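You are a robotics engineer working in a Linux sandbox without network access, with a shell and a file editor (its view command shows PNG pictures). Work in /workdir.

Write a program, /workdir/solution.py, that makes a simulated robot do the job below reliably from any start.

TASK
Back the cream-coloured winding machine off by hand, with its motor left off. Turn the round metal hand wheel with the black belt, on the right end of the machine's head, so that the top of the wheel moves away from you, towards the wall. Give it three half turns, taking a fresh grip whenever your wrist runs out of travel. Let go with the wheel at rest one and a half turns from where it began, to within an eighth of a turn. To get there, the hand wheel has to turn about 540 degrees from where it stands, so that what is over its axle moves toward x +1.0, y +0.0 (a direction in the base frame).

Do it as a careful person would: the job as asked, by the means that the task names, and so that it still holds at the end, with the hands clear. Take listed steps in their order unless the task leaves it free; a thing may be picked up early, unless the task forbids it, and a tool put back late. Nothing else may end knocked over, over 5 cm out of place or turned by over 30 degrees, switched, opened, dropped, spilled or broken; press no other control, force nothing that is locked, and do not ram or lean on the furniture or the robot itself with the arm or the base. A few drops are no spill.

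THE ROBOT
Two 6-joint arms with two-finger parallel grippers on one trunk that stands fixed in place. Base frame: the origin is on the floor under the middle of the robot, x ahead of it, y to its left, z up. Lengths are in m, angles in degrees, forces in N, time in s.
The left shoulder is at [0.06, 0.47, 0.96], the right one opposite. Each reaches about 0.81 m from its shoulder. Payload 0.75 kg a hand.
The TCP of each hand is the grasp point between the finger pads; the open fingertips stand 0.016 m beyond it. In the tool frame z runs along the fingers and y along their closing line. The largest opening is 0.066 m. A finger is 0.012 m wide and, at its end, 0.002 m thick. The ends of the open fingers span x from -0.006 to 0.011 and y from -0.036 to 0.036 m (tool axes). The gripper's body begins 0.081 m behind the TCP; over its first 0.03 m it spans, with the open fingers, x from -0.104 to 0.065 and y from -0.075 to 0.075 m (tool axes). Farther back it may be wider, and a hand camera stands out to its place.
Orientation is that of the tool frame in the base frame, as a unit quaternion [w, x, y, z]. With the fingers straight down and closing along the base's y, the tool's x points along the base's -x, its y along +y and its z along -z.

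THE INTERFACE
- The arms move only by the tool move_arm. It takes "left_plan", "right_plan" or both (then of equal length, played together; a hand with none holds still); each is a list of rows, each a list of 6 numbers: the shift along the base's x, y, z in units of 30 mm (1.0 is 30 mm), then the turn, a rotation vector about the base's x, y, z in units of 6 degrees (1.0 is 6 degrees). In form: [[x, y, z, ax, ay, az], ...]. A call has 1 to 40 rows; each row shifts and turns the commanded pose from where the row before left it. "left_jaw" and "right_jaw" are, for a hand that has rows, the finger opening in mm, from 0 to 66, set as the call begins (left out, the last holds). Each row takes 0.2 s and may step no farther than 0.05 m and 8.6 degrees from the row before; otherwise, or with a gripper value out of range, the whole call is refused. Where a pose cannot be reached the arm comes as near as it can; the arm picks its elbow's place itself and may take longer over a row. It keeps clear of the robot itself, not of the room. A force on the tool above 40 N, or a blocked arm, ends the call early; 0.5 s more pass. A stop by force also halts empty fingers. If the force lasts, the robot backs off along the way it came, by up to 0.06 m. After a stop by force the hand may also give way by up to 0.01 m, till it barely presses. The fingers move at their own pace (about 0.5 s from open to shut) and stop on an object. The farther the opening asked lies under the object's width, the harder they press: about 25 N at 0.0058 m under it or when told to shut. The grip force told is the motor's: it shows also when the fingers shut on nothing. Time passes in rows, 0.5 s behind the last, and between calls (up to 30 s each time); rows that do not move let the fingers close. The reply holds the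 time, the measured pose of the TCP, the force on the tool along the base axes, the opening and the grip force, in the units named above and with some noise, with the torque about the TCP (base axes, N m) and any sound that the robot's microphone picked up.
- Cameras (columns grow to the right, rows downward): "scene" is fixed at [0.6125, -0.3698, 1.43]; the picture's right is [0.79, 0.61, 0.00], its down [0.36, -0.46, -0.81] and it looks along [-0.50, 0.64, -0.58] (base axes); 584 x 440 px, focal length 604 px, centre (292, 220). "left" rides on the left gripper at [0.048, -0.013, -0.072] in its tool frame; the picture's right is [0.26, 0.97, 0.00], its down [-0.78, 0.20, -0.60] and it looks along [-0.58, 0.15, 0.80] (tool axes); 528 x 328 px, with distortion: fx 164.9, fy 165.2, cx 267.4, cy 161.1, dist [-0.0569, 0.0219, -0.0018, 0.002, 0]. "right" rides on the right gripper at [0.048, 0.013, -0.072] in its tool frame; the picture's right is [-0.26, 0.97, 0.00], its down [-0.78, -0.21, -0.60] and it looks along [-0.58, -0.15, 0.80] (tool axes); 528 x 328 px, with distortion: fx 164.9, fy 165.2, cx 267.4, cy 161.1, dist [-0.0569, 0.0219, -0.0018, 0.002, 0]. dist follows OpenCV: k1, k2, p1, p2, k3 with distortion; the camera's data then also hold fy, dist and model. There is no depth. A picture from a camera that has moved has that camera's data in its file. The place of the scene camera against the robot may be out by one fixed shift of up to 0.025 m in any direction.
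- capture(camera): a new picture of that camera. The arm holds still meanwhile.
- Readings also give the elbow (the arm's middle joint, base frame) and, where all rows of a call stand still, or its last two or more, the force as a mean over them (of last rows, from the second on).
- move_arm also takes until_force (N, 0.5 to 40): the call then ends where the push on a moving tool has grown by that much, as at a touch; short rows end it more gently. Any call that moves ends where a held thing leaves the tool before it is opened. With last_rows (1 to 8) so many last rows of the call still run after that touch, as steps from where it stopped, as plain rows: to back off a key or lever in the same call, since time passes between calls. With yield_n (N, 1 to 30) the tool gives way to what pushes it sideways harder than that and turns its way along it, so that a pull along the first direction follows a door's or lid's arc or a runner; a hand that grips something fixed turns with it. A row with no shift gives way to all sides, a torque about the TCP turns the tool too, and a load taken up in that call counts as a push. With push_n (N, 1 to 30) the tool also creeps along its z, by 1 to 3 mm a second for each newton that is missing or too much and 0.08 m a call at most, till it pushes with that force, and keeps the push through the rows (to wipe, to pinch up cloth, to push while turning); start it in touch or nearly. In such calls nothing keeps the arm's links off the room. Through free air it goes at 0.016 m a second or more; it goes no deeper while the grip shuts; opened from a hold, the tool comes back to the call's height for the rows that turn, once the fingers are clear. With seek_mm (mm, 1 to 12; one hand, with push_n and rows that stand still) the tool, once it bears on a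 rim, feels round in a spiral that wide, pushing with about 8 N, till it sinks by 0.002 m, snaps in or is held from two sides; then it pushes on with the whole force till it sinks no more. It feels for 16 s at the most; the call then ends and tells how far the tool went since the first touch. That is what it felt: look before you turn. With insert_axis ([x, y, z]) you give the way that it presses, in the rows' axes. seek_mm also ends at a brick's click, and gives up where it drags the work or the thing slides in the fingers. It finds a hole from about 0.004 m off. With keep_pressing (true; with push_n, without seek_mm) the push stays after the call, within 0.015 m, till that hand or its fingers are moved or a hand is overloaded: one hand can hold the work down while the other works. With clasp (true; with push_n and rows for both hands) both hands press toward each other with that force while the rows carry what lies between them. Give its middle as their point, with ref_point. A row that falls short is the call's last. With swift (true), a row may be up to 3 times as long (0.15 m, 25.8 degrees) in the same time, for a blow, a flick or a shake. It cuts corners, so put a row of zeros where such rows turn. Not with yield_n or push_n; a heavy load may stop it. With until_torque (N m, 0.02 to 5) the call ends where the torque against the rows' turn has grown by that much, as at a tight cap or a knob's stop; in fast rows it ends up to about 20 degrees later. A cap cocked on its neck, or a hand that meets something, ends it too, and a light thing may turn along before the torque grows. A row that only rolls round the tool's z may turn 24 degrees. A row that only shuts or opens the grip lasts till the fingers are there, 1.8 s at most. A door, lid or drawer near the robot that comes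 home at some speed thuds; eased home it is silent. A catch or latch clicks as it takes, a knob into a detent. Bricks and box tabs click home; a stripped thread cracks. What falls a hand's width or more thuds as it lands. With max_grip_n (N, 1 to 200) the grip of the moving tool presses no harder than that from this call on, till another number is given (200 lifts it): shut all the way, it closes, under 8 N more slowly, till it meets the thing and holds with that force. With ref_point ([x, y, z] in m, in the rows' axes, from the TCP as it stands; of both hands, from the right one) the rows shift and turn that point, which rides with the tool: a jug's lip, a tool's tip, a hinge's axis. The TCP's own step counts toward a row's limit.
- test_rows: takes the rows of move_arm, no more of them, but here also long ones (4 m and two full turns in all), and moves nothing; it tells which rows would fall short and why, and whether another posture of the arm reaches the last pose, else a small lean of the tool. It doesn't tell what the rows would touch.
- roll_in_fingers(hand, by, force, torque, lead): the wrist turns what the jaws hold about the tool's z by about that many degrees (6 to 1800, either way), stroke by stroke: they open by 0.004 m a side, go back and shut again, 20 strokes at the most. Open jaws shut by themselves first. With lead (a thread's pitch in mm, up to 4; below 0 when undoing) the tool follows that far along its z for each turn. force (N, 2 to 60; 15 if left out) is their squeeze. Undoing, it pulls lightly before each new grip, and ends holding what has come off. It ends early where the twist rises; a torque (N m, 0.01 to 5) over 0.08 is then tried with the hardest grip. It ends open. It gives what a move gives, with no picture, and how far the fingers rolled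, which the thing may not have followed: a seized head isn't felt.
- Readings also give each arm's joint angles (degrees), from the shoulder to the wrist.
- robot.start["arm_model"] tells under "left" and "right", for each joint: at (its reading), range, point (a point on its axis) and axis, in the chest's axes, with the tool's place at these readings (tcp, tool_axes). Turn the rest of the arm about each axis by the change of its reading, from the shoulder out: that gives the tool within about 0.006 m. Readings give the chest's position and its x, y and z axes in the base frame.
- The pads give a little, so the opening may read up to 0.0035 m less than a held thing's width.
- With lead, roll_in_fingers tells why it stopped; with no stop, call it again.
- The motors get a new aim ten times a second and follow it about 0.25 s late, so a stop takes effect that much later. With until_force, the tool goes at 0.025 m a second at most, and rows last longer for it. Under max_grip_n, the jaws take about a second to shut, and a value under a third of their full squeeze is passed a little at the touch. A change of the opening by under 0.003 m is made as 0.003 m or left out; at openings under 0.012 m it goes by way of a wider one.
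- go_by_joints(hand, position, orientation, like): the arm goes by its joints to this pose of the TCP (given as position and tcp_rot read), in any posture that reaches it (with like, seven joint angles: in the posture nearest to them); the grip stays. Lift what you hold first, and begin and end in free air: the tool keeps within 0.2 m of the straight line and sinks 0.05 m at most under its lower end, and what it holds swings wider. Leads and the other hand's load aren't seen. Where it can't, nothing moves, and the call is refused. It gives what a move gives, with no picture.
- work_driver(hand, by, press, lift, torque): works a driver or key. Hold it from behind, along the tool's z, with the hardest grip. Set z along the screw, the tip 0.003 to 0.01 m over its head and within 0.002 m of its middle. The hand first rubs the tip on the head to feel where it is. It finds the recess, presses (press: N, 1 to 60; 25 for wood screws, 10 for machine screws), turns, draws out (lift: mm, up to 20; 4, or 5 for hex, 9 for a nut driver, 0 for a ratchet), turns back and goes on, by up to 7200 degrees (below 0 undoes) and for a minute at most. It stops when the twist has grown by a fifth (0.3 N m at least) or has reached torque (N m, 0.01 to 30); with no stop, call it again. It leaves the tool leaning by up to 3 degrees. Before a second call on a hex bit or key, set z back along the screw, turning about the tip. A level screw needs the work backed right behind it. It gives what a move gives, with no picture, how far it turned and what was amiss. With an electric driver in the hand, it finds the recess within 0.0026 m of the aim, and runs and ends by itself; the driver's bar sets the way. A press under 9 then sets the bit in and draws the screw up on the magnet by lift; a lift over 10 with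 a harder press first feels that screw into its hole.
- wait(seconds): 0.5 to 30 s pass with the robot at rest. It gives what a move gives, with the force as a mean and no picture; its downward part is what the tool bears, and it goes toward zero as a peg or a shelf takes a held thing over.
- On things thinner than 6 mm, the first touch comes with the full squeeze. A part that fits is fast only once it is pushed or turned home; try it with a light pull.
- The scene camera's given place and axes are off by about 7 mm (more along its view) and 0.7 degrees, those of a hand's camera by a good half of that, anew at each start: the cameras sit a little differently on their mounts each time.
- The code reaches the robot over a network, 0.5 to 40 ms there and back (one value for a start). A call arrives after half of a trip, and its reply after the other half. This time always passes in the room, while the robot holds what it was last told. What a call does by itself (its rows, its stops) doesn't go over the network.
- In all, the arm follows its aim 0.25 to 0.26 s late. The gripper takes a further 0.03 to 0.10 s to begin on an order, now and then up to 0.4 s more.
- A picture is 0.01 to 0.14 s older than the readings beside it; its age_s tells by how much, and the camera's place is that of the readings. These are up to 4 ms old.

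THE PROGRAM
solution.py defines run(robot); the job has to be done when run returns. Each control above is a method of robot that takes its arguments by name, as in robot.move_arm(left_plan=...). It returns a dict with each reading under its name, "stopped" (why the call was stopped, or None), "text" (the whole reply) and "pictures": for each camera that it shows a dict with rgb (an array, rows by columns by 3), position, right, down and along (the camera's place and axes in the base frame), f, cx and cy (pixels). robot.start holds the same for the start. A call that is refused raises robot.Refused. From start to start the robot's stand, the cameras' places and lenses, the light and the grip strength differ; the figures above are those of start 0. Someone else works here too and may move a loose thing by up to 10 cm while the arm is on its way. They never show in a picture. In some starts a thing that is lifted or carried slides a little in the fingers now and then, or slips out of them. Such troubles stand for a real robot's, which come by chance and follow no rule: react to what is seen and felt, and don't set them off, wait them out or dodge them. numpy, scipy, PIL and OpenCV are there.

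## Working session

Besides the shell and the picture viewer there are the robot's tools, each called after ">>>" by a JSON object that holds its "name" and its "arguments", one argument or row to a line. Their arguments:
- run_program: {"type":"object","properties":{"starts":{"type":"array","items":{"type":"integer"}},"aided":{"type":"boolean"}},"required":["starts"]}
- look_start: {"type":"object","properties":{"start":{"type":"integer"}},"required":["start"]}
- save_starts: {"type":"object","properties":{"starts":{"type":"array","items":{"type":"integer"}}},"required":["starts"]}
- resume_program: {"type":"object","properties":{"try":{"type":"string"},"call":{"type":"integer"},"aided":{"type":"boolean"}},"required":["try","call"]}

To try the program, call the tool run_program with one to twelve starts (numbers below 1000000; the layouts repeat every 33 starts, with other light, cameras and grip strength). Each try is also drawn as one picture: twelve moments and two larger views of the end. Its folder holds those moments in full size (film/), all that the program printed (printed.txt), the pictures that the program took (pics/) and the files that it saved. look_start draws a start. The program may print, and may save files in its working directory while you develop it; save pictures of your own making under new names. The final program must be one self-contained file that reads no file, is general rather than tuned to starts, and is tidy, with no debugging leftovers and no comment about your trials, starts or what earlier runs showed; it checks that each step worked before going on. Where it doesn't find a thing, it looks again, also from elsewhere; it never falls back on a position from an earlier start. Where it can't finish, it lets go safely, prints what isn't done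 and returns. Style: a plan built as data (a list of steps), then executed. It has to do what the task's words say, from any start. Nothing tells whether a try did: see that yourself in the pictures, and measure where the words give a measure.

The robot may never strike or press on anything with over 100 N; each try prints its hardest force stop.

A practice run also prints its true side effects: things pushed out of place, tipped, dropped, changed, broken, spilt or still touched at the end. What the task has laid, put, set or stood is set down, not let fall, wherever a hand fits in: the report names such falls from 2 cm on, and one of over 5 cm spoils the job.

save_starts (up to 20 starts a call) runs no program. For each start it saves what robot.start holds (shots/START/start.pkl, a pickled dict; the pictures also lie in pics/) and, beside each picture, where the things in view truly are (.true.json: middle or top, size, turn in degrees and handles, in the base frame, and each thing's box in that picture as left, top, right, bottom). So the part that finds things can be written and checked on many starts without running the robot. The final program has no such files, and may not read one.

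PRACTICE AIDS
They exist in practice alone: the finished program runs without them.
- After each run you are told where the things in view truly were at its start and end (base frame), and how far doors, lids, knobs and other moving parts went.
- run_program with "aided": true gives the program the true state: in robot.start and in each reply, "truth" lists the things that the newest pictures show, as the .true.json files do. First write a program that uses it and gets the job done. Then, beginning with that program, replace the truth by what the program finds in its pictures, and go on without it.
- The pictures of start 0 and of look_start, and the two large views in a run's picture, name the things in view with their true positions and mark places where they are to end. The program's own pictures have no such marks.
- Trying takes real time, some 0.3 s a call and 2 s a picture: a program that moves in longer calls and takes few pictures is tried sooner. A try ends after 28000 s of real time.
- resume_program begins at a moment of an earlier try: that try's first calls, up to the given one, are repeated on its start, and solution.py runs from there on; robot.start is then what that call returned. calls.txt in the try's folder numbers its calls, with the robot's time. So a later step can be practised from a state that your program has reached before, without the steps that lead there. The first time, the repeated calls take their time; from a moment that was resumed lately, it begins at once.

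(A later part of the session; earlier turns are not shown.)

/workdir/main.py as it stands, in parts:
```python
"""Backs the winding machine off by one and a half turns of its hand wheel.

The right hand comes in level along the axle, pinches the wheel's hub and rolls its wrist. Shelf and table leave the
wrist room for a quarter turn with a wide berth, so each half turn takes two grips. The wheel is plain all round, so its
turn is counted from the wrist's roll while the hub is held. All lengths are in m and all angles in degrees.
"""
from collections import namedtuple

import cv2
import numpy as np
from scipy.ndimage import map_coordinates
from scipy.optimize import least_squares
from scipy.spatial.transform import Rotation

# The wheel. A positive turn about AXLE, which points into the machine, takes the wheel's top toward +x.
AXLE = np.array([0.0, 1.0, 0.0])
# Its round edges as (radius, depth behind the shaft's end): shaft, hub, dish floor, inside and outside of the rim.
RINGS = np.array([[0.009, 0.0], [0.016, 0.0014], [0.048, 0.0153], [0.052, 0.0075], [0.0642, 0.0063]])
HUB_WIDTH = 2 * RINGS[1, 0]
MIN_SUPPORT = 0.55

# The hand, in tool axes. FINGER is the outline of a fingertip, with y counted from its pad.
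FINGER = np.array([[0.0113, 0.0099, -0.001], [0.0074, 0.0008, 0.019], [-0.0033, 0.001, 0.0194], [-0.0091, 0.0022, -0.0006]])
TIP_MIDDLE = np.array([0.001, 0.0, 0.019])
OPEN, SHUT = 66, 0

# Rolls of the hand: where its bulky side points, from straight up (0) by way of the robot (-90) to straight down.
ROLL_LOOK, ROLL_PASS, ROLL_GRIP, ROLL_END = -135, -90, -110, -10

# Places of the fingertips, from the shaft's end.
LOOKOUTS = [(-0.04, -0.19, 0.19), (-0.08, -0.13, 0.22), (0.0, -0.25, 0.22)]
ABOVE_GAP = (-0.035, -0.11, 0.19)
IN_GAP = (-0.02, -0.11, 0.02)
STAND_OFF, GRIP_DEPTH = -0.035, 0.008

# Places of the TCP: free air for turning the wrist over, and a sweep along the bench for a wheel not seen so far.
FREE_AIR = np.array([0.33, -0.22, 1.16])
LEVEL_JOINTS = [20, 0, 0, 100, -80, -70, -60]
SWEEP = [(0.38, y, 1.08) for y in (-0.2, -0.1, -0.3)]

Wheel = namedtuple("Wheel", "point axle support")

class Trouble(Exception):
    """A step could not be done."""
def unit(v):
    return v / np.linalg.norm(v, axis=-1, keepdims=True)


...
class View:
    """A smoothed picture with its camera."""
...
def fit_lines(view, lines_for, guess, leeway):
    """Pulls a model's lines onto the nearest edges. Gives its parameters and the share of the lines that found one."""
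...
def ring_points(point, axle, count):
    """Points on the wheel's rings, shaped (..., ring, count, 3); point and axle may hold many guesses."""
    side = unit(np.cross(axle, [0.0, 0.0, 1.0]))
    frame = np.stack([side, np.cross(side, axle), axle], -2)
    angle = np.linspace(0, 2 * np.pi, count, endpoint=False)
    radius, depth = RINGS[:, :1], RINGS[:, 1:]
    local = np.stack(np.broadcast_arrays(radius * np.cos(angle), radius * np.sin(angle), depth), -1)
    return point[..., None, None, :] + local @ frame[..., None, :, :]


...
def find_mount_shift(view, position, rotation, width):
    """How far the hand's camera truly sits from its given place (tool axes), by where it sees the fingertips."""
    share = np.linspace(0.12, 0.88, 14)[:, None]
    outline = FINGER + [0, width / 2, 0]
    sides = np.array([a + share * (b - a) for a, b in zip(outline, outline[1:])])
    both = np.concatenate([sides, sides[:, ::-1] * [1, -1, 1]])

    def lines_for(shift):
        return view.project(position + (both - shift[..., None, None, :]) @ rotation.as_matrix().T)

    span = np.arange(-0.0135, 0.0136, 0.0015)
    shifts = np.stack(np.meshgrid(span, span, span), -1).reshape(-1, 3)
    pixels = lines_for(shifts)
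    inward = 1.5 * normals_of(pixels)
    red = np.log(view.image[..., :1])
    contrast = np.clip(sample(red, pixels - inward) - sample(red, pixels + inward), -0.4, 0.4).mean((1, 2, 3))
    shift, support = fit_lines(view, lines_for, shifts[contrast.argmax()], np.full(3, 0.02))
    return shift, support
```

```bash
cd /workdir && python3 - <<'EOF'
s=open('main.py').read()
head_end=s.index('Wheel = namedtuple')
head='''"""Backs the winding machine off by one and a half turns of its hand wheel.

The right hand comes in level along the axle, pinches the wheel's hub and rolls its wrist. Between shelf and table the
wrist has room for little more than a quarter turn, so each half turn takes two grips. The wheel is plain all round, so
its turn is counted from the wrist's roll while the hub is held. Lengths are in m and angles in degrees.
"""
from collections import namedtuple
from contextlib import suppress

import cv2
import numpy as np
from scipy.ndimage import map_coordinates
from scipy.optimize import least_squares
from scipy.spatial.transform import Rotation

# The wheel. A positive turn about AXLE, which points into the machine, takes the wheel's top toward +x.
AXLE = np.array([0.0, 1.0, 0.0])
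# Its round edges as (radius, depth behind the shaft's end): shaft, hub, dish floor, inside and outside of the rim.
RINGS = np.array([[0.009, 0.0], [0.016, 0.0014], [0.048, 0.0153], [0.052, 0.0075], [0.0642, 0.0063]])
HUB_WIDTH = 2 * RINGS[1, 0]

# The share of a model's lines that has to lie on edges of the picture.
WHEEL_SUPPORT, FINGER_SUPPORT = 0.55, 0.75

# The hand, in tool axes. FINGER is the outline of a fingertip, with y counted from its pad.
FINGER = np.array([[0.0113, 0.0099, -0.001], [0.0074, 0.0008, 0.019],
                   [-0.0033, 0.001, 0.0194], [-0.0091, 0.0022, -0.0006]])
TIP_MIDDLE = np.array([0.001, 0.0, 0.019])
OPEN, SHUT = 66, 0

# Rolls of the hand: where its bulky side points, from straight up (0) by way of the robot (-90) to straight down.
ROLL_LOOK, ROLL_PASS, ROLL_GRIP = -120, -90, -110
CALIBRATION_ROLLS = [(-10, -45, -80, -115), (-95, -25, -60, -130)]
LONGEST_STROKE = 100

# Places of the fingertips, from the shaft's end. The gap lies between the robot and the shelf.
LOOKOUTS = [(-0.04, -0.22, 0.19), (-0.07, -0.15, 0.21)]
ABOVE_GAP = (-0.035, -0.11, 0.19)
IN_GAP = (-0.02, -0.11, 0.02)
STAND_OFF = (0.0, -0.05, 0.0)
AT_HUB = (0.0, -0.008, 0.0)

# Depths of the fingertips behind the shaft's end: for a grip, at most (the wheel's face is near), and for rolling free.
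GRIP_DEPTH, DEEPEST_GRIP, FREE_DEPTH = 0.0055, 0.009, 0.001
# How far the hub may lie off the fingertips' middle, across and along their closing line.
OFF_CENTRE = np.array([0.003, 0.006])
# How far the hand would creep on after a move, as its joints' friction lets go.
CREEP = 0.0015

# Places of the TCP: free air for turning the wrist over, and a sweep along the bench for a wheel not seen so far.
FREE_AIR = np.array([0.33, -0.22, 1.16])
SWEEP = [np.array([0.36, y, 1.08]) for y in (-0.24, -0.14, -0.34)]
LEVEL_JOINTS = [20, 0, 0, 100, -80, -70, -60]

'''
s=head+s[head_end:]
s=s.replace('MIN_SUPPORT','WHEEL_SUPPORT').replace('np.arange(-0.0135, 0.0136, 0.0015)','np.linspace(-0.0195, 0.0195, 27)')
s=s.replace('''    shift, support = fit_lines(view, lines_for, shifts[contrast.argmax()], np.full(3, 0.02))
    return shift, support
''','''    return fit_lines(view, lines_for, shifts[contrast.argmax()], np.full(3, 0.02))
''')
s=s.replace('''"""How far the hand's camera truly sits from its given place (tool axes), by where it sees the fingertips."""''','''"""How far the hand's camera sits from its given place (tool axes), by where it sees the fingertips; and support."""''')
open('part1.py','w').write(s.rstrip('\n')+'\n')
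EOF
cat > part2.py <<'EOF'


# ---------------------------------------------------------------- moving

def level_hand(axle, roll):
    """The tool's orientation with its fingers along the axle, at this roll."""
    up = unit(np.cross(np.cross(axle, [0.0, 0.0, 1.0]), axle))
    upright = Rotation.from_matrix(np.column_stack([-up, np.cross(axle, -up), axle]))
    return Rotation.from_rotvec(roll * axle, degrees=True) * upright


class Hand:
    """The right hand. Its joints are soft, so what it is told (aim) and where it is (reading) differ."""

    def __init__(self, robot):
        self.robot = robot
        self.reading = robot.start
        self.aim = self.rotation

    @property
    def position(self):
        return np.array(self.reading["right_position"])

    @property
    def rotation(self):
        return Rotation.from_quat(np.roll(self.reading["right_tcp_rot"], -1))

    @property
    def width(self):
        return self.reading["right_width"]

    def step(self, shift=(0, 0, 0), turn=Rotation.identity(), stride=0.02, rest=2, **options):
        """Shifts and turns the aim, then rests."""
        swing = turn.as_rotvec(degrees=True)
        count = int(min(40 - rest, 1 + max(np.linalg.norm(shift) // stride, np.linalg.norm(swing) // 6)))
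        row = np.append(np.divide(shift, 0.03), swing / 6) / count
        self.reading = self.robot.move_arm(right_plan=[row.tolist()] * count + [[0.0] * 6] * rest, **options)
        if self.reading["stopped"]:
            self.aim = self.rotation
            raise Trouble(f"the hand was stopped ({self.reading['stopped']})")
        self.aim = turn * self.aim

    def roll(self, by):
        """Turns the wrist's last joint alone."""
        self.step(turn=Rotation.from_rotvec(by * self.aim.apply([0, 0, 1]), degrees=True))

    def go(self, position, rotation, tolerance, stride=0.02):
        """Moves until the reading is at this pose, adding what sag and friction take away."""
        for _ in range(6):
            self.step(position - self.position, rotation * self.rotation.inv(), stride)
            if np.linalg.norm(position - self.position) < tolerance:
                return
        if np.linalg.norm(position - self.position) > 2 * tolerance:
            raise Trouble("the hand does not get where it is sent")

    def settle(self, seconds):
        self.reading = self.robot.wait(seconds=seconds)


# ---------------------------------------------------------------- the job

class Job:
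    """The plan's actions, and what they have found out so far."""

    def __init__(self, robot):
        self.robot = robot
        self.hand = Hand(robot)
        self.wheel = None
        self.mount_shift = np.zeros(3)
        self.images = []
        self.grip_depth = GRIP_DEPTH
        self.in_gap = False
        self.turned = 0.0

    def capture(self, camera):
        return View(self.robot.capture(camera=camera)["pictures"][camera])

    def hand_view(self):
        view = self.capture("right")
        view.origin += self.hand.rotation.apply(self.mount_shift)
        self.images.append(view.image)
        return view

    def track(self, lean, leeway):
        """Finds the wheel anew, within `leeway` of where it was; if need be from other rolls of the wrist."""
        for other_roll in (None, -70, -100, -40):
            if other_roll:
                self.roll_to(other_roll)
            wheel = find_wheel(self.hand_view(), self.wheel.axle, lean)
            if wheel and np.linalg.norm(wheel.point - self.wheel.point) < leeway:
                self.wheel = wheel
                return
        raise Trouble("the hand's camera has lost the wheel")

    def tips(self):
        """Where the fingertips' middle lies from the shaft's end, in tool axes: z is the depth."""
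        return TIP_MIDDLE + self.hand.rotation.inv().apply(self.hand.position - self.wheel.point)

    def turn_between(self, first, second):
        return (second * first.inv()).as_rotvec(degrees=True) @ self.wheel.axle

    def roll_to(self, roll):
        self.hand.roll(self.turn_between(self.hand.rotation, level_hand(self.wheel.axle, roll)))

    def place(self, offset, roll, tolerance, stride=0.02):
        """Brings the fingertips to a place by the shaft's end, pointing along the axle."""
        rotation = level_hand(self.wheel.axle, roll)
        askew = level_hand(self.wheel.axle, 0) * level_hand(AXLE, 0).inv()
        self.hand.go(self.wheel.point + askew.apply(offset) - rotation.apply(TIP_MIDDLE), rotation, tolerance, stride)

    def holds_hub(self):
        return abs(self.hand.width - HUB_WIDTH) < 0.005

    # Steps that bring the hand to the wheel.

    def survey(self):
        """Looks for the wheel with the scene camera; once more, if need be, with the hand out of the way."""
        self.wheel = find_wheel(View(self.robot.start["pictures"]["scene"]), AXLE, 3)
        self.hand.step(right_jaw=OPEN)
        self.hand.go(FREE_AIR, self.hand.rotation, 0.02)
        self.wheel = self.wheel or find_wheel(self.capture("scene"), AXLE, 3)

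    def level_wrist(self):
        """Points the fingers along the axle, in the posture that leaves the wrist its roll."""
        rotation = level_hand(AXLE, ROLL_PASS)
        self.hand.reading = self.robot.go_by_joints(hand="right", position=FREE_AIR.tolist(), like=LEVEL_JOINTS,
                                                    orientation=np.roll(rotation.as_quat(), 1).tolist())
        self.hand.aim = rotation
        if self.hand.reading["stopped"] or (rotation * self.hand.rotation.inv()).magnitude() > np.radians(10):
            raise Trouble("the wrist did not come level")

    def sight_wheel(self):
        """Finds the wheel with the hand's camera, from well above bench and shelf."""
        lookouts = [self.wheel.point + offset for offset in LOOKOUTS] if self.wheel else []
        for position in lookouts + SWEEP:
            self.hand.go(position, level_hand(AXLE, ROLL_LOOK), 0.02)
            self.wheel = find_wheel(self.hand_view(), AXLE, 7.5)
            if self.wheel:
                return
        raise Trouble("no hand wheel is in sight")

    def descend(self):
        self.place(ABOVE_GAP, ROLL_PASS, 0.015)
        self.in_gap = True
        self.place(IN_GAP, ROLL_PASS, 0.012)
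        self.track(lean=6, leeway=0.06)
        self.place(STAND_OFF, ROLL_PASS, 0.006)
        self.track(lean=3, leeway=0.03)

    def calibrate(self):
        """Finds the camera's place on the hand. In the mean of many pictures only the fingers stay sharp."""
        for rolls in CALIBRATION_ROLLS:
            for roll in rolls:
                self.roll_to(roll)
                view = self.hand_view()
            view.image = np.mean(self.images, axis=0)
            shift, support = find_mount_shift(view, self.hand.position, self.hand.rotation, self.hand.width)
            if support > FINGER_SUPPORT:
                self.mount_shift = shift
                return
        raise Trouble("the hand's camera does not make out the fingertips")

    def approach(self):
        self.track(lean=3, leeway=0.04)
        self.place(AT_HUB, ROLL_GRIP, 0.004, stride=0.01)
        self.hand.settle(10)

    # Steps at the wheel.

    def centre(self):
        """Centres the open fingers on the hub, at the roll where a stroke begins."""
        self.roll_to(ROLL_GRIP)
        self.track(lean=2, leeway=0.015)
        rotation = level_hand(self.wheel.axle, ROLL_GRIP)
        turn = rotation * self.hand.rotation.inv()
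        for _ in range(8):
            self.hand.step(-self.hand.rotation.apply(self.tips() * [1, 1, 0]), turn, stride=0.004)
            turn = Rotation.identity()
            if (np.abs(self.tips()[:2]) < 0.6 * OFF_CENTRE).all():
                return

    def reach_in(self):
        """Advances to the gripping depth, by so little at a time that the fingertips cannot bear on the wheel's face."""
        self.hand.step((self.grip_depth - self.tips()[2]) * self.wheel.axle, stride=0.003)
        for _ in range(3):
            short = self.grip_depth - self.tips()[2]
            if short < 0.0005:
                break
            self.hand.step(min(short, 0.0025) * self.wheel.axle)

    def let_go(self):
        """Opens the fingers and draws them back until they can roll without brushing the wheel."""
        self.hand.step(rest=4, right_jaw=OPEN)
        if self.hand.width < 0.06:
            raise Trouble("the fingers do not open")
        for _ in range(5):
            if self.tips()[2] < FREE_DEPTH + 0.001:
                return
            self.hand.step((FREE_DEPTH - self.tips()[2] - CREEP) * self.wheel.axle, stride=0.004)
        raise Trouble("the hand does not come away from the wheel")

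    def reach_deeper(self):
        self.grip_depth = min(self.grip_depth + 0.0012, DEEPEST_GRIP)

    def take_hub(self):
        for _ in range(6):
            self.centre()
            self.reach_in()
            if (np.abs(self.tips()[:2]) < OFF_CENTRE).all():
                self.hand.step(-CREEP * self.wheel.axle, rest=5, right_jaw=SHUT)
                if self.holds_hub():
                    return
                self.reach_deeper()
            self.let_go()
        raise Trouble("the fingers get no hold on the hub")

    def stroke(self, by):
        """Rolls the hub on, in parts, so that a lost hold leaves little of the count in doubt."""
        for _ in range(3):
            before = self.hand.rotation
            with suppress(Trouble):
                self.hand.roll(by / 3)
            rolled = self.turn_between(before, self.hand.rotation)
            if not self.holds_hub():
                self.turned += rolled / 2
                self.reach_deeper()
                return
            self.turned += rolled
            if self.hand.reading["stopped"]:
                return

    def turn_to(self, goal):
        """Turns the wheel on until it is `goal` from where it began, with a fresh grip for each stroke."""
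        for _ in range(5):
            left = goal - self.turned
            self.take_hub()
            self.stroke(left / np.ceil(left / LONGEST_STROKE))
            self.let_go()
            if goal - self.turned < 8:
                return
        raise Trouble("the wheel does not come round")

    def withdraw(self):
        """Opens the fingers and takes the hand out of the gap, the way it came."""
        self.hand.step(rest=4, right_jaw=OPEN)
        if self.in_gap:
            if self.tips()[2] > STAND_OFF[1]:
                self.hand.step(0.012 * UP - 0.04 * self.wheel.axle, stride=0.008)
                self.roll_to(ROLL_PASS)
                self.place(IN_GAP, ROLL_PASS, 0.015)
            self.place(ABOVE_GAP, ROLL_PASS, 0.02)
            self.in_gap = False


Step = namedtuple("Step", "name action arguments", defaults=[()])

PLAN = [
    Step("survey the bench", Job.survey),
    Step("level the wrist", Job.level_wrist),
    Step("sight the wheel", Job.sight_wheel),
    Step("come down in front of the wheel", Job.descend),
    Step("calibrate the hand's camera", Job.calibrate),
    Step("approach the hub", Job.approach),
    Step("first half turn", Job.turn_to, (180,)),
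    Step("second half turn", Job.turn_to, (360,)),
    Step("third half turn", Job.turn_to, (540,)),
    Step("take the hand clear", Job.withdraw),
]


def run(robot):
    job = Job(robot)
    for number, step in enumerate(PLAN):
        try:
            step.action(job, *step.arguments)
        except (Trouble, robot.Refused) as trouble:
            with suppress(Trouble, robot.Refused):
                job.withdraw()
            print(f"Gave up, as {trouble}. The wheel is turned by {job.turned:.0f} degrees.")
            print("Not done:", "; ".join(later.name for later in PLAN[number:]))
            return
    print(f"Done: the wheel is turned by {job.turned:.0f} degrees and the hand is clear.")
EOF
sed -i 's/^AXLE = np.array(\[0.0, 1.0, 0.0\])$/AXLE, UP = np.array([0.0, 1.0, 0.0]), np.array([0.0, 0.0, 1.0])/; s/np.cross(axle, \[0.0, 0.0, 1.0\])/np.cross(axle, UP)/' part1.py part2.py
cat > dbg.py <<'EOF'


import pickle
np.set_printoptions(precision=4, suppress=True, linewidth=200)
_run=run; _fw=find_wheel; _fm=find_mount_shift; _init=Job.__init__; JOB=[]
def _i(s,r): _init(s,r); JOB.append(s)
Job.__init__=_i
def find_wheel(v,a,l):
    n=_fw(v,a,l); print('   SEE',n and (n.point,n.axle,round(float(n.support),2))); return n
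def find_mount_shift(*a):
    r=_fm(*a); print('   MOUNT',r); return r
class Rec:
    def __init__(s,robot):
        s.r=robot;s.start=robot.start;s.Refused=robot.Refused;s.log=[('start',{},robot.start)]
    def __getattr__(s,n):
        def f(**k):
            import sys
            fr=sys._getframe(1); names=[]
            while fr and len(names)<4: names.append(fr.f_code.co_name); fr=fr.f_back
            tag=next((x for x in names if x not in('step','roll','go','settle','capture','hand_view')),'')
            r=getattr(s.r,n)(**k);s.log.append((tag,k,r))
            if 't' in r:
                j=JOB[0];tp=''
                if j.wheel:
                    R=Rotation.from_quat(np.roll(r['right_tcp_rot'],-1));tp=(1000*(TIP_MIDDLE+R.inv().apply(np.array(r['right_position'])-j.wheel.point))).round(1)
                print(f'{tag:12s}',r['t'],r['stopped'] or '',r['right_position'],r['right_joint angles'][4:],r['right_contact_force'],r['right_width'],r['right_finger_force'],'tips',tp,'turned %.1f'%j.turned)
            elif 'truth' in r: print('   TRUE',[t['now'] for t in r['truth'] if t['name']=='hand wheel'])
            return r
        return f
def run(robot):
    robot=Rec(robot)
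    try: _run(robot)
    finally: pickle.dump(robot.log,open('log.pkl','wb'))
EOF
cat part1.py part2.py dbg.py > solution.py && python3 -c "import solution" && grep -n "UP" solution.py | head
```

```text
17:AXLE, UP = np.array([0.0, 1.0, 0.0]), np.array([0.0, 0.0, 1.0])
23:WHEEL_SUPPORT, FINGER_SUPPORT = 0.55, 0.75
130:    side = unit(np.cross(axle, UP))
192:        if support > WHEEL_SUPPORT:
220:    up = unit(np.cross(np.cross(axle, UP), axle))
371:            if support > FINGER_SUPPORT:
461:                self.hand.step(0.012 * UP - 0.04 * self.wheel.axle, stride=0.008)
```

>>> {"name": "run_program", "arguments": {
  "starts": [3,24],
  "aided": true
}}

```text
start 3: the program ran to its end; ended at 180 s after 104 calls; force stops 0; side effects: none; picture: runs/009_start3/film.png
truly, at the start (base frame, m): hand wheel middle [0.45, -0.04, 0.835], turned to 0.0 degrees (shut 0.0, open 360.0); tape measure middle [0.58, -0.038, 0.951], turned -82.0 degrees; pliers middle [0.623, -0.233, 0.926], turned -70.0 degrees; short hex bolt middle [0.597, 0.066, 0.929], turned 87.0 degrees; long hex bolt middle [0.6, 0.133, 0.929], turned 93.0 degrees; red parts tray middle [0.6, 0.099, 0.944], turned -87.0 degrees; medium hex bolt middle [0.601, 0.099, 0.929], turned -90.0 degrees; short hammer middle [0.59, 0.242, 0.935], turned -90.0 degrees; tape measure middle [0.675, -0.02, 0.951], turned -80.0 degrees
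truly, at the end (base frame, m): hand wheel middle [0.45, -0.04, 0.835], turned to -540.2 degrees (shut 0.0, open 360.0); pliers middle [0.623, -0.233, 0.926], turned -70.0 degrees; tape measure middle [0.58, -0.038, 0.951], turned -82.0 degrees; tape measure middle [0.675, -0.02, 0.951], turned -80.0 degrees; short hex bolt middle [0.597, 0.066, 0.929], turned 87.0 degrees; red parts tray middle [0.6, 0.099, 0.944], turned -87.0 degrees; medium hex bolt middle [0.601, 0.099, 0.929], turned -90.0 degrees; long hex bolt middle [0.6, 0.133, 0.929], turned 93.0 degrees; short hammer middle [0.59, 0.242, 0.935], turned -90.0 degrees
truly, parts that move: hand wheel turns from 0 (shut) to 360 (open) degrees: 0 at the start, -540.2 to 0 on the way, -540.2 at the end; bit case snap lid turns from 0 (shut) to 100 (open) degrees: -0 at the start, -0 to -0 on the way, -0 at the end
809, 0.8412] [-65.3, -75.6, -80.3] [-9.0, -4.8, 2.9] 0.0661 0.1 tips [ 3.4 -2.1  5.6] turned 449.4
let_go       150.4  [0.4701, -0.0842, 0.8411] [-65.7, -75.7, -80.3] [6.3, 3.3, -2.5] 0.0661 0.1 tips [ 5.2 -1.4  2.4] turned 449.4
let_go       151.5  [0.4694, -0.0865, 0.8401] [-65.8, -76.0, -80.5] [8.7, 6.7, -4.4] 0.0661 0.0 tips [ 4.3 -0.7  0. ] turned 449.4
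roll_to      152.6  [0.4691, -0.0866, 0.84] [-65.9, -76.0, -80.5] [4.5, 3.2, -3.9] 0.0661 0.0 tips [ 3.9 -0.7 -0.1] turned 449.4
   TRUE [-450.4]
   SEE (array([ 0.4672, -0.0673,  0.839 ]), array([0.0492, 0.9987, 0.0089]), 0.8)
centre       154.3  [0.466, -0.0881, 0.837] [-65.7, -76.1, -81.2] [9.0, 3.8, -5.4] 0.0661 0.0 tips [ 0.2  1.6 -1.8] turned 449.4
reach_in     155.8  [0.4628, -0.0817, 0.8379] [-65.0, -75.9, -81.2] [-10.3, -5.5, 3.6] 0.0661 0.0 tips [-2.8 -0.4  4.4] turned 449.4
reach_in     156.9  [0.4637, -0.0809, 0.8388] [-64.9, -75.8, -81.2] [-10.5, -7.1, 3.6] 0.0661 0.0 tips [-1.7 -1.   5.3] turned 449.4
take_hub     158.7  [0.4639, -0.081, 0.838] [-65.0, -75.6, -81.0] [-2.8, 0.1, 0.0] 0.0322 25.7 tips [-1.8 -0.1  5.2] turned 449.4
stroke       160.8  [0.4639, -0.0808, 0.8396] [-65.0, -75.9, -51.4] [2.4, 1.2, 0.0] 0.0322 26.0 tips [-1.8 -0.4  5.4] turned 449.4
stroke       162.9  [0.4645, -0.0807, 0.841] [-64.8, -76.0, -21.1] [-7.9, -5.5, 3.2] 0.0322 26.1 tips [-2.1 -0.5  5.5] turned 479.0
stroke       165.0  [0.4659, -0.0809, 0.842] [-64.5, -76.0, 8.8] [5.1, 4.3, -2.4] 0.0322 26.1 tips [-2.3 -0.6  5.4] turned 509.2
let_go       166.8  [0.4654, -0.0812, 0.8413] [-64.8, -75.9, 9.0] [1.8, 1.2, -1.6] 0.0661 0.1 tips [-1.8  0.1  5.1] turned 539.1
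let_go       168.1  [0.467, -0.0852, 0.8397] [-65.3, -75.9, 9.2] [9.2, 4.9, -4.6] 0.0661 0.0 tips [ 0.3 -1.   1.1] turned 539.1
withdraw     169.6  [0.4668, -0.0854, 0.8396] [-65.3, -75.9, 9.2] [7.5, 4.5, -4.4] 0.0661 0.2 tips [ 0.4 -0.8  0.9] turned 539.1
withdraw     171.7  [0.4624, -0.1249, 0.8413] [-69.1, -79.0, 8.5] [13.3, 6.5, -13.5] 0.0661 0.0 tips [ -2.2   0.8 -38.7] turned 539.1
roll_to      175.1  [0.4608, -0.1257, 0.8421] [-69.3, -79.1, -62.7] [-0.6, 0.8, -6.9] 0.0661 0.0 tips [ -2.5  -3.3 -39.6] turned 539.1
place        176.8  [0.4414, -0.194, 0.8608] [-76.5, -84.6, -66.2] [12.7, 4.4, -12.3] 0.0661 0.1 tips [ -18.5  -23.4 -108.6] turned 539.1
place        179.5  [0.4305, -0.1982, 1.028] [-79.4, -80.0, -43.6] [1.3, -0.5, -9.1] 0.0661 0.0 tips [ -29.3 -191.  -110.7] turned 539.1
Done: the wheel is turned by 539 degrees and the hand is clear.

start 24: the program ran to its end; ended at 171 s after 96 calls; force stops 0; side effects: none; picture: runs/009_start24/film.png
truly, at the start (base frame, m): hand wheel middle [0.4, 0.06, 0.835], turned to 0.0 degrees (shut 0.0, open 360.0); short hex bolt middle [0.547, 0.166, 0.929], turned 87.0 degrees; long hex bolt middle [0.55, 0.233, 0.929], turned 93.0 degrees; tape measure middle [0.53, 0.062, 0.951], turned -82.0 degrees; red parts tray middle [0.55, 0.199, 0.944], turned -87.0 degrees; medium hex bolt middle [0.551, 0.199, 0.929], turned -90.0 degrees; pliers middle [0.573, -0.133, 0.926], turned -70.0 degrees; short hammer middle [0.54, 0.342, 0.935], turned -90.0 degrees; tape measure middle [0.625, 0.08, 0.951], turned -80.0 degrees; bit case snap lid middle [0.634, 0.385, 0.969], turned to -0.0 degrees (shut 0.0, open 100.0); red bit case middle [0.637, 0.385, 0.941], turned -90.0 degrees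; rivet set box middle [0.705, 0.304, 1.018], turned -90.0 degrees
truly, at the end (base frame, m): hand wheel middle [0.4, 0.06, 0.835], turned to -540.1 degrees (shut 0.0, open 360.0); pliers middle [0.573, -0.133, 0.926], turned -70.0 degrees; tape measure middle [0.53, 0.062, 0.951], turned -82.0 degrees; tape measure middle [0.625, 0.08, 0.951], turned -80.0 degrees; short hex bolt middle [0.547, 0.166, 0.929], turned 87.0 degrees; long hex bolt middle [0.55, 0.233, 0.929], turned 93.0 degrees; red parts tray middle [0.55, 0.199, 0.944], turned -87.0 degrees; medium hex bolt middle [0.551, 0.199, 0.929], turned -90.0 degrees; short hammer middle [0.54, 0.342, 0.935], turned -90.0 degrees; bit case snap lid middle [0.634, 0.385, 0.969], turned to -0.0 degrees (shut 0.0, open 100.0); red bit case middle [0.637, 0.385, 0.941], turned -90.0 degrees; rivet set box middle [0.705, 0.304, 1.018], turned -90.0 degrees
truly, parts that move: hand wheel turns from 0 (shut) to 360 (open) degrees: 0 at the start, -540.1 to 0 on the way, -540.1 at the end; bit case snap lid turns from 0 (shut) to 100 (open) degrees: -0 at the start, -0 to -0 on the way, -0 at the end
.0331, 0.8351] [-55.0, -68.0, 8.0] [-0.8, -1.9, -0.2] 0.0325 33.1 tips [ 1.4 -0.9  5.7] turned 419.3
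let_go       139.0  [0.3871, 0.0337, 0.8369] [-54.3, -68.1, 8.1] [-0.4, -0.4, -4.2] 0.0659 0.1 tips [-0.2 -2.3  6.3] turned 449.4
let_go       140.3  [0.3876, 0.0276, 0.8348] [-54.6, -69.0, 7.9] [9.8, 10.4, -11.8] 0.0659 0.0 tips [ 1.9 -2.   0.2] turned 449.4
roll_to      144.4  [0.3871, 0.0268, 0.8343] [-54.7, -68.9, -83.2] [8.3, 6.4, -12.4] 0.0659 0.0 tips [ 2.3  1.3 -0.6] turned 449.4
   TRUE [-449.7]
   SEE (array([0.385 , 0.0463, 0.8348]), array([-0.0312,  0.9995,  0.0066]), 0.73)
centre       145.9  [0.3851, 0.0265, 0.8349] [-54.9, -69.3, -83.4] [7.6, 8.2, -9.0] 0.0659 0.1 tips [ 0.5 -0.3 -0.8] turned 449.4
reach_in     147.4  [0.3843, 0.0302, 0.8373] [-54.9, -69.0, -82.9] [-3.6, -5.9, -4.0] 0.0659 0.0 tips [ 0.6 -2.8  3. ] turned 449.4
reach_in     148.6  [0.3841, 0.034, 0.8397] [-54.8, -68.7, -82.7] [-4.7, -6.2, -1.8] 0.0659 0.0 tips [ 1.4 -5.1  6.8] turned 449.4
take_hub     150.3  [0.3861, 0.0332, 0.8353] [-54.4, -67.9, -82.7] [-0.1, 2.6, -0.9] 0.0327 33.1 tips [ 1.8 -0.1  5.9] turned 449.4
stroke       152.4  [0.3861, 0.0331, 0.8352] [-54.4, -68.0, -53.3] [4.5, 6.2, -0.3] 0.0327 32.4 tips [ 1.7 -0.4  5.8] turned 449.4
stroke       154.5  [0.3861, 0.0331, 0.8352] [-54.4, -68.0, -22.9] [-0.8, -0.2, -0.2] 0.0325 32.5 tips [ 1.4 -0.7  5.8] turned 478.8
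stroke       156.6  [0.386, 0.033, 0.8351] [-54.5, -68.1, 7.2] [2.2, 1.9, -0.3] 0.0325 33.2 tips [ 1.  -0.7  5.7] turned 509.3
let_go       158.3  [0.3855, 0.0343, 0.8386] [-53.7, -68.8, 7.3] [4.1, 3.7, -5.5] 0.0655 0.0 tips [-2.6 -1.5  7.1] turned 539.3
let_go       159.6  [0.3843, 0.0284, 0.8359] [-53.9, -69.7, 7.1] [9.6, 9.8, -10.6] 0.0655 0.0 tips [-0.6  0.7  1.2] turned 539.3
withdraw     161.2  [0.3843, 0.0282, 0.836] [-53.9, -69.7, 7.1] [8.0, 9.3, -10.2] 0.0655 0.1 tips [-0.7  0.7  1. ] turned 539.3
withdraw     163.3  [0.3859, -0.0124, 0.8465] [-57.0, -73.4, 5.8] [10.2, 9.2, -12.5] 0.0655 0.1 tips [-11.   -3.5 -39.5] turned 539.3
roll_to      166.6  [0.3844, -0.0129, 0.8471] [-57.8, -73.3, -64.9] [5.5, 5.0, -12.0] 0.0655 0.1 tips [ -1.8 -12.7 -40. ] turned 539.3
place        168.3  [0.37, -0.0806, 0.8591] [-62.2, -79.6, -70.2] [8.0, 6.6, -13.0] 0.0655 0.0 tips [ -17.5  -25.7 -107.1] turned 539.3
place        171.0  [0.3579, -0.0861, 1.0234] [-67.8, -69.7, -48.4] [1.8, 0.1, -10.5] 0.0655 0.1 tips [ -30.9 -189.9 -110.4] turned 539.3
Done: the wheel is turned by 539 degrees and the hand is clear.
```

```bash
cd /workdir && cut -c1-170 runs/009_start3/printed.txt | head -110
```

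```text
   SEE (array([ 0.4626, -0.0266,  0.8449]), array([-0.0078,  0.9999,  0.0072]), 0.9)
survey       1.5  [0.3062, -0.1782, 1.1243] [0.1, 104.7, 49.8] [-2.1, -2.8, -3.6] 0.0661 0.1 tips [ 159.6 -153.9 -257.9] turned 0.0
survey       3.1  [0.3313, -0.218, 1.1512] [0.1, 111.3, 42.8] [-4.1, -3.2, -11.7] 0.0661 0.0 tips [ 139.5 -198.1 -279.7] turned 0.0
level_wrist  7.5  [0.3356, -0.2184, 1.1517] [-86.2, -79.8, -21.0] [14.4, 4.9, 0.0] 0.0661 0.0 tips [-133.9 -301.9 -175.2] turned 0.0
sight_wheel  10.0  [0.4135, -0.2483, 1.036] [-88.0, -87.6, -72.3] [-13.9, 1.0, 1.3] 0.0661 0.2 tips [  54.5 -189.9 -202.8] turned 0.0
   TRUE [0.0]
   SEE (array([ 0.4703, -0.0606,  0.8501]), array([0.0497, 0.9985, 0.0234]), 0.95)
place        12.5  [0.4296, -0.1924, 1.0393] [-79.1, -79.0, -42.6] [-13.2, -5.0, 2.4] 0.0661 0.1 tips [ -30.5 -191.7 -111.8] turned 0.0
place        15.2  [0.442, -0.1883, 0.8664] [-75.3, -84.8, -65.2] [-12.0, -3.4, 8.9] 0.0661 0.0 tips [ -20.8  -19.6 -109.5] turned 0.0
   TRUE [0.0]
   SEE (array([ 0.4735, -0.0662,  0.8443]), array([0.0573, 0.9983, 0.0127]), 0.78)
place        17.3  [0.467, -0.1354, 0.8432] [-70.4, -80.3, -62.5] [-12.9, -6.4, 8.7] 0.0661 0.0 tips [ -2.   -0.  -50.4] turned 0.0
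   TRUE [0.0]
   SEE (array([ 0.4709, -0.0657,  0.8443]), array([0.0494, 0.9985, 0.0224]), 0.82)
roll_to      21.4  [0.4674, -0.1353, 0.842] [-70.7, -80.0, 17.8] [-8.0, -3.0, 5.4] 0.0661 0.1 tips [  2.5   0.2 -50.7] turned 0.0
   TRUE [0.0]
roll_to      23.5  [0.4685, -0.1351, 0.8418] [-70.5, -79.8, -16.9] [-8.5, -3.3, 7.2] 0.0661 0.0 tips [  3.2   0.3 -50.4] turned 0.0
   TRUE [0.0]
roll_to      25.7  [0.4682, -0.1351, 0.8416] [-70.6, -79.9, -52.4] [-6.0, -1.2, 3.3] 0.0661 0.1 tips [  2.3   1.9 -50.5] turned 0.0
   TRUE [0.0]
roll_to      27.8  [0.4686, -0.1352, 0.8415] [-70.5, -79.8, -87.1] [-2.3, -0.7, 3.5] 0.0661 0.1 tips [  1.4   2.7 -50.5] turned 0.0
   TRUE [0.0]
   MOUNT (array([-0.0019,  0.0052, -0.0012]), np.float64(0.9642857142857143))
   TRUE [0.0]
   SEE (array([ 0.4694, -0.0667,  0.8391]), array([0.056 , 0.9984, 0.0102]), 0.86)
place        30.4  [0.4659, -0.0959, 0.8398] [-65.8, -77.1, -82.0] [-12.8, -6.7, 9.3] 0.0661 0.0 tips [ -0.3  -1.7 -10.3] turned 0.0
approach     41.0  [0.4668, -0.0952, 0.8398] [-65.8, -77.1, -82.0] [-5.3, -2.7, 5.7] 0.0661 0.1 tips [ 0.5 -1.5 -9.6] turned 0.0
roll_to      42.1  [0.4667, -0.0951, 0.8396] [-65.9, -77.1, -81.5] [-12.4, -4.9, 7.5] 0.0661 0.1 tips [ 0.2 -1.3 -9.5] turned 0.0
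   TRUE [0.0]
   SEE (array([ 0.4677, -0.0673,  0.8386]), array([0.0497, 0.9987, 0.0105]), 0.81)
centre       43.6  [0.4662, -0.0948, 0.8376] [-66.3, -76.7, -81.5] [-3.9, -1.0, 4.3] 0.0661 0.0 tips [ 0.7  0.6 -8.5] turned 0.0
reach_in     45.5  [0.4666, -0.0826, 0.8378] [-65.3, -75.4, -80.6] [-11.0, -6.5, 8.2] 0.0661 0.1 tips [0.5 0.5 3.7] turned 0.0
reach_in     46.6  [0.4666, -0.0802, 0.838] [-65.1, -75.1, -80.5] [-12.6, -7.8, 8.2] 0.0661 0.0 tips [0.4 0.3 6.1] turned 0.0
take_hub     48.3  [0.4663, -0.0802, 0.8387] [-65.2, -75.4, -80.5] [-11.8, -7.5, 9.7] 0.0322 26.0 tips [ 0.4 -0.5  6.1] turned 0.0
stroke       50.5  [0.4663, -0.0802, 0.8391] [-65.1, -75.6, -51.2] [-3.2, -4.2, 6.7] 0.0322 26.0 tips [ 0.1 -0.6  6.1] turned 0.0
stroke       52.6  [0.4667, -0.08, 0.8395] [-65.1, -75.7, -21.0] [-7.0, -7.7, 7.2] 0.0322 25.8 tips [ 0.  -0.6  6.3] turned 29.3
stroke       54.7  [0.467, -0.0801, 0.8398] [-65.1, -75.7, 9.0] [-8.5, -5.5, 7.7] 0.0322 26.2 tips [-0.4 -0.5  6.2] turned 59.4
let_go       56.4  [0.4676, -0.0797, 0.8399] [-64.6, -75.6, 9.0] [1.3, -0.5, 3.2] 0.0661 0.0 tips [-0.2 -1.1  6.7] turned 89.5
let_go       57.8  [0.4672, -0.0844, 0.8372] [-64.8, -75.9, 8.6] [6.9, 5.4, 1.5] 0.0661 0.1 tips [ 2.2 -0.1  1.9] turned 89.5
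roll_to      61.7  [0.4656, -0.0868, 0.8355] [-65.6, -76.1, -81.0] [-4.2, -1.2, 5.2] 0.0661 0.0 tips [-1.   2.4 -0.6] turned 89.5
   TRUE [-89.7]
   SEE (array([ 0.4674, -0.0673,  0.8387]), array([0.0486, 0.9987, 0.012 ]), 0.78)
centre       63.2  [0.4655, -0.0875, 0.8349] [-65.9, -76.1, -80.8] [-3.3, -0.9, 0.7] 0.0661 0.1 tips [-1.2  3.2 -1.3] turned 89.5
reach_in     64.7  [0.464, -0.0829, 0.8352] [-65.3, -75.8, -80.7] [-11.1, -7.3, 5.0] 0.0661 0.1 tips [-2.7  2.3  3.2] turned 89.5
reach_in     65.8  [0.4643, -0.0806, 0.8362] [-65.2, -75.6, -80.5] [-11.1, -6.7, 6.3] 0.0661 0.1 tips [-2.2  1.5  5.5] turned 89.5
take_hub     67.5  [0.4648, -0.0803, 0.8381] [-65.1, -75.8, -80.9] [-6.0, -6.2, 3.8] 0.0322 26.2 tips [-1.1 -0.2  5.8] turned 89.5
stroke       69.7  [0.4646, -0.0804, 0.8394] [-65.1, -76.0, -51.1] [-10.7, -10.0, 7.8] 0.0322 25.8 tips [-1.4 -0.5  5.8] turned 89.5
stroke       71.8  [0.4651, -0.0802, 0.8407] [-64.9, -76.2, -20.7] [-8.0, -9.9, 5.1] 0.0322 26.3 tips [-1.8 -0.6  6. ] turned 119.1
stroke       73.9  [0.4663, -0.0804, 0.8415] [-64.7, -76.3, 9.5] [-6.0, -4.7, 5.8] 0.0322 26.0 tips [-2.1 -0.6  5.9] turned 149.5
let_go       75.7  [0.4662, -0.0804, 0.8392] [-65.1, -75.7, 9.8] [-2.6, -2.1, 3.0] 0.0661 0.0 tips [0.2 0.3 5.8] turned 179.8
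let_go       77.0  [0.4673, -0.0838, 0.838] [-65.5, -75.8, 9.8] [6.0, 4.3, -0.8] 0.0661 0.3 tips [ 1.8 -0.4  2.5] turned 179.8
let_go       78.1  [0.4666, -0.0869, 0.8366] [-65.8, -76.1, 9.8] [6.7, 4.1, -1.6] 0.0661 0.0 tips [ 2.9  0.5 -0.7] turned 179.8
roll_to      82.2  [0.4657, -0.0888, 0.8357] [-65.7, -76.4, -81.6] [4.7, 2.7, -1.7] 0.0661 0.0 tips [-0.6  2.4 -2.6] turned 179.8
   TRUE [-180.3]
   SEE (array([ 0.4676, -0.0672,  0.8386]), array([0.0512, 0.9986, 0.0097]), 0.74)
centre       83.7  [0.4653, -0.089, 0.8353] [-65.7, -76.4, -81.4] [9.9, 5.1, -6.6] 0.0661 0.0 tips [-1.1  2.5 -3. ] turned 179.8
reach_in     85.2  [0.4637, -0.0814, 0.8363] [-65.1, -75.8, -80.9] [-9.3, -4.5, 1.9] 0.0661 0.0 tips [-2.7  1.   4.6] turned 179.8
reach_in     86.3  [0.464, -0.0809, 0.8373] [-65.1, -75.7, -80.7] [-9.6, -6.1, 4.7] 0.0661 0.1 tips [-2.1  0.2  5.1] turned 179.8
take_hub     88.1  [0.4639, -0.0806, 0.8377] [-65.2, -75.7, -80.6] [3.6, 0.8, -0.7] 0.0322 26.2 tips [-2.1 -0.3  5.4] turned 179.8
stroke       90.2  [0.4637, -0.0806, 0.8395] [-65.0, -76.1, -51.2] [-4.1, -3.8, 0.2] 0.0322 25.7 tips [-2.4 -0.6  5.4] turned 179.8
stroke       92.3  [0.4646, -0.0806, 0.8411] [-64.8, -76.2, -21.3] [0.4, -2.5, 1.2] 0.0322 26.0 tips [-2.6 -0.7  5.5] turned 209.2
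stroke       94.4  [0.466, -0.0807, 0.842] [-64.5, -76.2, 8.7] [3.6, 0.7, -0.9] 0.0322 25.9 tips [-2.8 -0.5  5.5] turned 239.0
let_go       96.2  [0.4653, -0.0809, 0.8398] [-65.0, -75.7, 9.1] [2.8, 0.7, -1.1] 0.0661 0.0 tips [-0.8  1.   5.2] turned 269.1
let_go       97.5  [0.4659, -0.0854, 0.8373] [-65.4, -75.8, 9.1] [9.0, 5.3, -4.0] 0.0661 0.1 tips [1.8 1.1 0.7] turned 269.1
roll_to      101.6  [0.4656, -0.0867, 0.8373] [-65.4, -76.0, -81.0] [4.2, 2.0, -2.9] 0.0661 0.1 tips [-0.3  0.8 -0.6] turned 269.1
   TRUE [-269.7]
   SEE (array([ 0.4673, -0.0674,  0.8384]), array([0.0478, 0.9988, 0.0089]), 0.77)
centre       103.1  [0.4654, -0.0867, 0.8372] [-65.4, -76.0, -81.0] [5.3, 2.6, -3.1] 0.0661 0.2 tips [-0.2  0.6 -0.4] turned 269.1
reach_in     104.4  [0.4634, -0.0827, 0.837] [-65.0, -75.7, -81.0] [-8.0, -4.8, 4.4] 0.0661 0.0 tips [-2.3  0.1  3.5] turned 269.1
reach_in     105.5  [0.4634, -0.0817, 0.8375] [-65.0, -75.7, -81.0] [-10.6, -6.1, 4.2] 0.0661 0.1 tips [-2.2 -0.4  4.5] turned 269.1
reach_in     106.7  [0.4641, -0.0795, 0.839] [-64.9, -75.5, -81.0] [-8.5, -5.1, 2.9] 0.0661 0.1 tips [-1.2 -1.6  6.8] turned 269.1
take_hub     108.4  [0.4644, -0.0796, 0.8382] [-64.9, -75.4, -81.0] [-0.9, 0.5, 0.1] 0.0325 26.2 tips [-1.2 -0.7  6.7] turned 269.1
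stroke       110.5  [0.4644, -0.0796, 0.8395] [-65.0, -75.7, -51.3] [-4.4, 0.9, 1.9] 0.0325 25.5 tips [-1.5 -0.9  6.7] turned 269.1
stroke       112.6  [0.4648, -0.0797, 0.8409] [-64.7, -75.9, -20.6] [-4.7, -3.1, 1.5] 0.0325 26.2 tips [-2.2 -0.9  6.7] turned 298.7
stroke       114.8  [0.4663, -0.0796, 0.8418] [-64.7, -75.9, 9.7] [-1.3, -0.5, 2.3] 0.0325 25.8 tips [-2.6 -0.9  6.8] turned 329.3
let_go       116.5  [0.466, -0.0796, 0.8411] [-64.7, -75.7, 9.7] [2.2, 1.0, 0.3] 0.0655 0.1 tips [-2.  -0.3  6.8] turned 359.5
let_go       117.8  [0.4678, -0.0863, 0.8403] [-65.6, -76.3, 9.8] [7.8, 5.5, -1.4] 0.0655 0.0 tips [-0.7 -2.1  0.2] turned 359.5
roll_to      121.9  [0.4659, -0.0871, 0.8376] [-65.9, -76.1, -80.2] [8.4, 3.2, -4.3] 0.0655 0.0 tips [ 0.4  0.4 -0.7] turned 359.5
   TRUE [-360.3]
   SEE (array([ 0.4674, -0.0673,  0.8386]), array([0.0491, 0.9987, 0.0099]), 0.76)
centre       123.4  [0.4657, -0.0872, 0.8376] [-65.9, -76.1, -80.9] [4.3, 2.1, -2.9] 0.0655 0.0 tips [-0.   0.6 -1. ] turned 359.5
reach_in     124.9  [0.4636, -0.0833, 0.8383] [-65.4, -76.1, -81.1] [-7.8, -5.5, 3.3] 0.0655 0.1 tips [-1.9 -0.9  2.9] turned 359.5
reach_in     126.1  [0.4638, -0.0804, 0.8395] [-65.2, -75.9, -81.1] [-11.3, -6.8, 5.5] 0.0655 0.1 tips [-1.5 -2.   5.8] turned 359.5
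take_hub     127.8  [0.4645, -0.0808, 0.8381] [-65.2, -75.6, -81.3] [-0.1, 1.1, 0.6] 0.0322 26.0 tips [-1.3 -0.4  5.4] turned 359.5
stroke       129.9  [0.4643, -0.0804, 0.8395] [-65.0, -75.9, -51.6] [-2.9, -3.4, 1.4] 0.0322 25.9 tips [-1.6 -0.7  5.8] turned 359.5
stroke       132.0  [0.4649, -0.0809, 0.8407] [-64.8, -76.1, -21.7] [-0.6, -2.6, 1.5] 0.0322 26.2 tips [-1.9 -0.7  5.4] turned 389.2
stroke       134.2  [0.4661, -0.0808, 0.8416] [-64.6, -76.2, 8.6] [-4.1, -1.2, 1.5] 0.0322 26.2 tips [-2.3 -0.6  5.5] turned 419.1
let_go       135.9  [0.4643, -0.0807, 0.8409] [-65.2, -76.2, 9.1] [-6.4, -3.3, 2.6] 0.0661 0.0 tips [-2.3  1.4  5.5] turned 449.4
let_go       137.2  [0.4659, -0.0842, 0.8401] [-65.7, -76.3, 9.1] [7.2, 4.5, -2.1] 0.0661 0.1 tips [-0.9  0.1  2.1] turned 449.4
let_go       138.3  [0.4652, -0.0873, 0.8386] [-65.9, -76.6, 8.9] [7.8, 6.0, -1.8] 0.0661 0.1 tips [ 0.2  1.1 -1.1] turned 449.4
roll_to      142.3  [0.4632, -0.0884, 0.8361] [-66.1, -76.5, -80.9] [2.8, 1.1, -3.9] 0.0661 0.1 tips [-2.9  1.1 -2.3] turned 449.4
   TRUE [-450.4]
   SEE (array([ 0.4675, -0.0674,  0.8386]), array([0.0483, 0.9988, 0.0094]), 0.77)
centre       143.7  [0.4637, -0.0885, 0.8364] [-65.9, -76.5, -81.0] [-3.0, -0.7, -1.4] 0.0661 0.1 tips [-2.4  0.9 -2.3] turned 449.4
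centre       144.9  [0.4651, -0.0892, 0.8367] [-66.0, -76.4, -80.8] [-9.9, -4.1, 0.2] 0.0661 0.0 tips [-0.9  1.1 -2.9] turned 449.4
reach_in     146.4  [0.4669, -0.0822, 0.84] [-65.4, -75.7, -80.5] [-10.2, -5.8, 3.4] 0.0661 0.1 tips [ 1.6 -1.5  4.2] turned 449.4
reach_in     147.5  [0.4681, -0.0812, 0.8409] [-65.4, -75.6, -80.3] [-11.0, -6.7, 4.0] 0.0661 0.0 tips [ 3.  -1.9  5.2] turned 449.4
let_go       149.0  [0.4684, -0.0809, 0.8412] [-65.3, -75.6, -80.3] [-9.0, -4.8, 2.9] 0.0661 0.1 tips [ 3.4 -2.1  5.6] turned 449.4
let_go       150.4  [0.4701, -0.0842, 0.8411] [-65.7, -75.7, -80.3] [6.3, 3.3, -2.5] 0.0661 0.1 tips [ 5.2 -1.4  2.4] turned 449.4
let_go       151.5  [0.4694, -0.0865, 0.8401] [-65.8, -76.0, -80.5] [8.7, 6.7, -4.4] 0.0661 0.0 tips [ 4.3 -0.7  0. ] turned 449.4
roll_to      152.6  [0.4691, -0.0866, 0.84] [-65.9, -76.0, -80.5] [4.5, 3.2, -3.9] 0.0661 0.0 tips [ 3.9 -0.7 -0.1] turned 449.4
   TRUE [-450.4]
   SEE (array([ 0.4672, -0.0673,  0.839 ]), array([0.0492, 0.9987, 0.0089]), 0.8)
centre       154.3  [0.466, -0.0881, 0.837] [-65.7, -76.1, -81.2] [9.0, 3.8, -5.4] 0.0661 0.0 tips [ 0.2  1.6 -1.8] turned 449.4
reach_in     155.8  [0.4628, -0.0817, 0.8379] [-65.0, -75.9, -81.2] [-10.3, -5.5, 3.6] 0.0661 0.0 tips [-2.8 -0.4  4.4] turned 449.4
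reach_in     156.9  [0.4637, -0.0809, 0.8388] [-64.9, -75.8, -81.2] [-10.5, -7.1, 3.6] 0.0661 0.0 tips [-1.7 -1.   5.3] turned 449.4
take_hub     158.7  [0.4639, -0.081, 0.838] [-65.0, -75.6, -81.0] [-2.8, 0.1, 0.0] 0.0322 25.7 tips [-1.8 -0.1  5.2] turned 449.4
stroke       160.8  [0.4639, -0.0808, 0.8396] [-65.0, -75.9, -51.4] [2.4, 1.2, 0.0] 0.0322 26.0 tips [-1.8 -0.4  5.4] turned 449.4
stroke       162.9  [0.4645, -0.0807, 0.841] [-64.8, -76.0, -21.1] [-7.9, -5.5, 3.2] 0.0322 26.1 tips [-2.1 -0.5  5.5] turned 479.0
stroke       165.0  [0.4659, -0.0809, 0.842] [-64.5, -76.0, 8.8] [5.1, 4.3, -2.4] 0.0322 26.1 tips [-2.3 -0.6  5.4] turned 509.2
```

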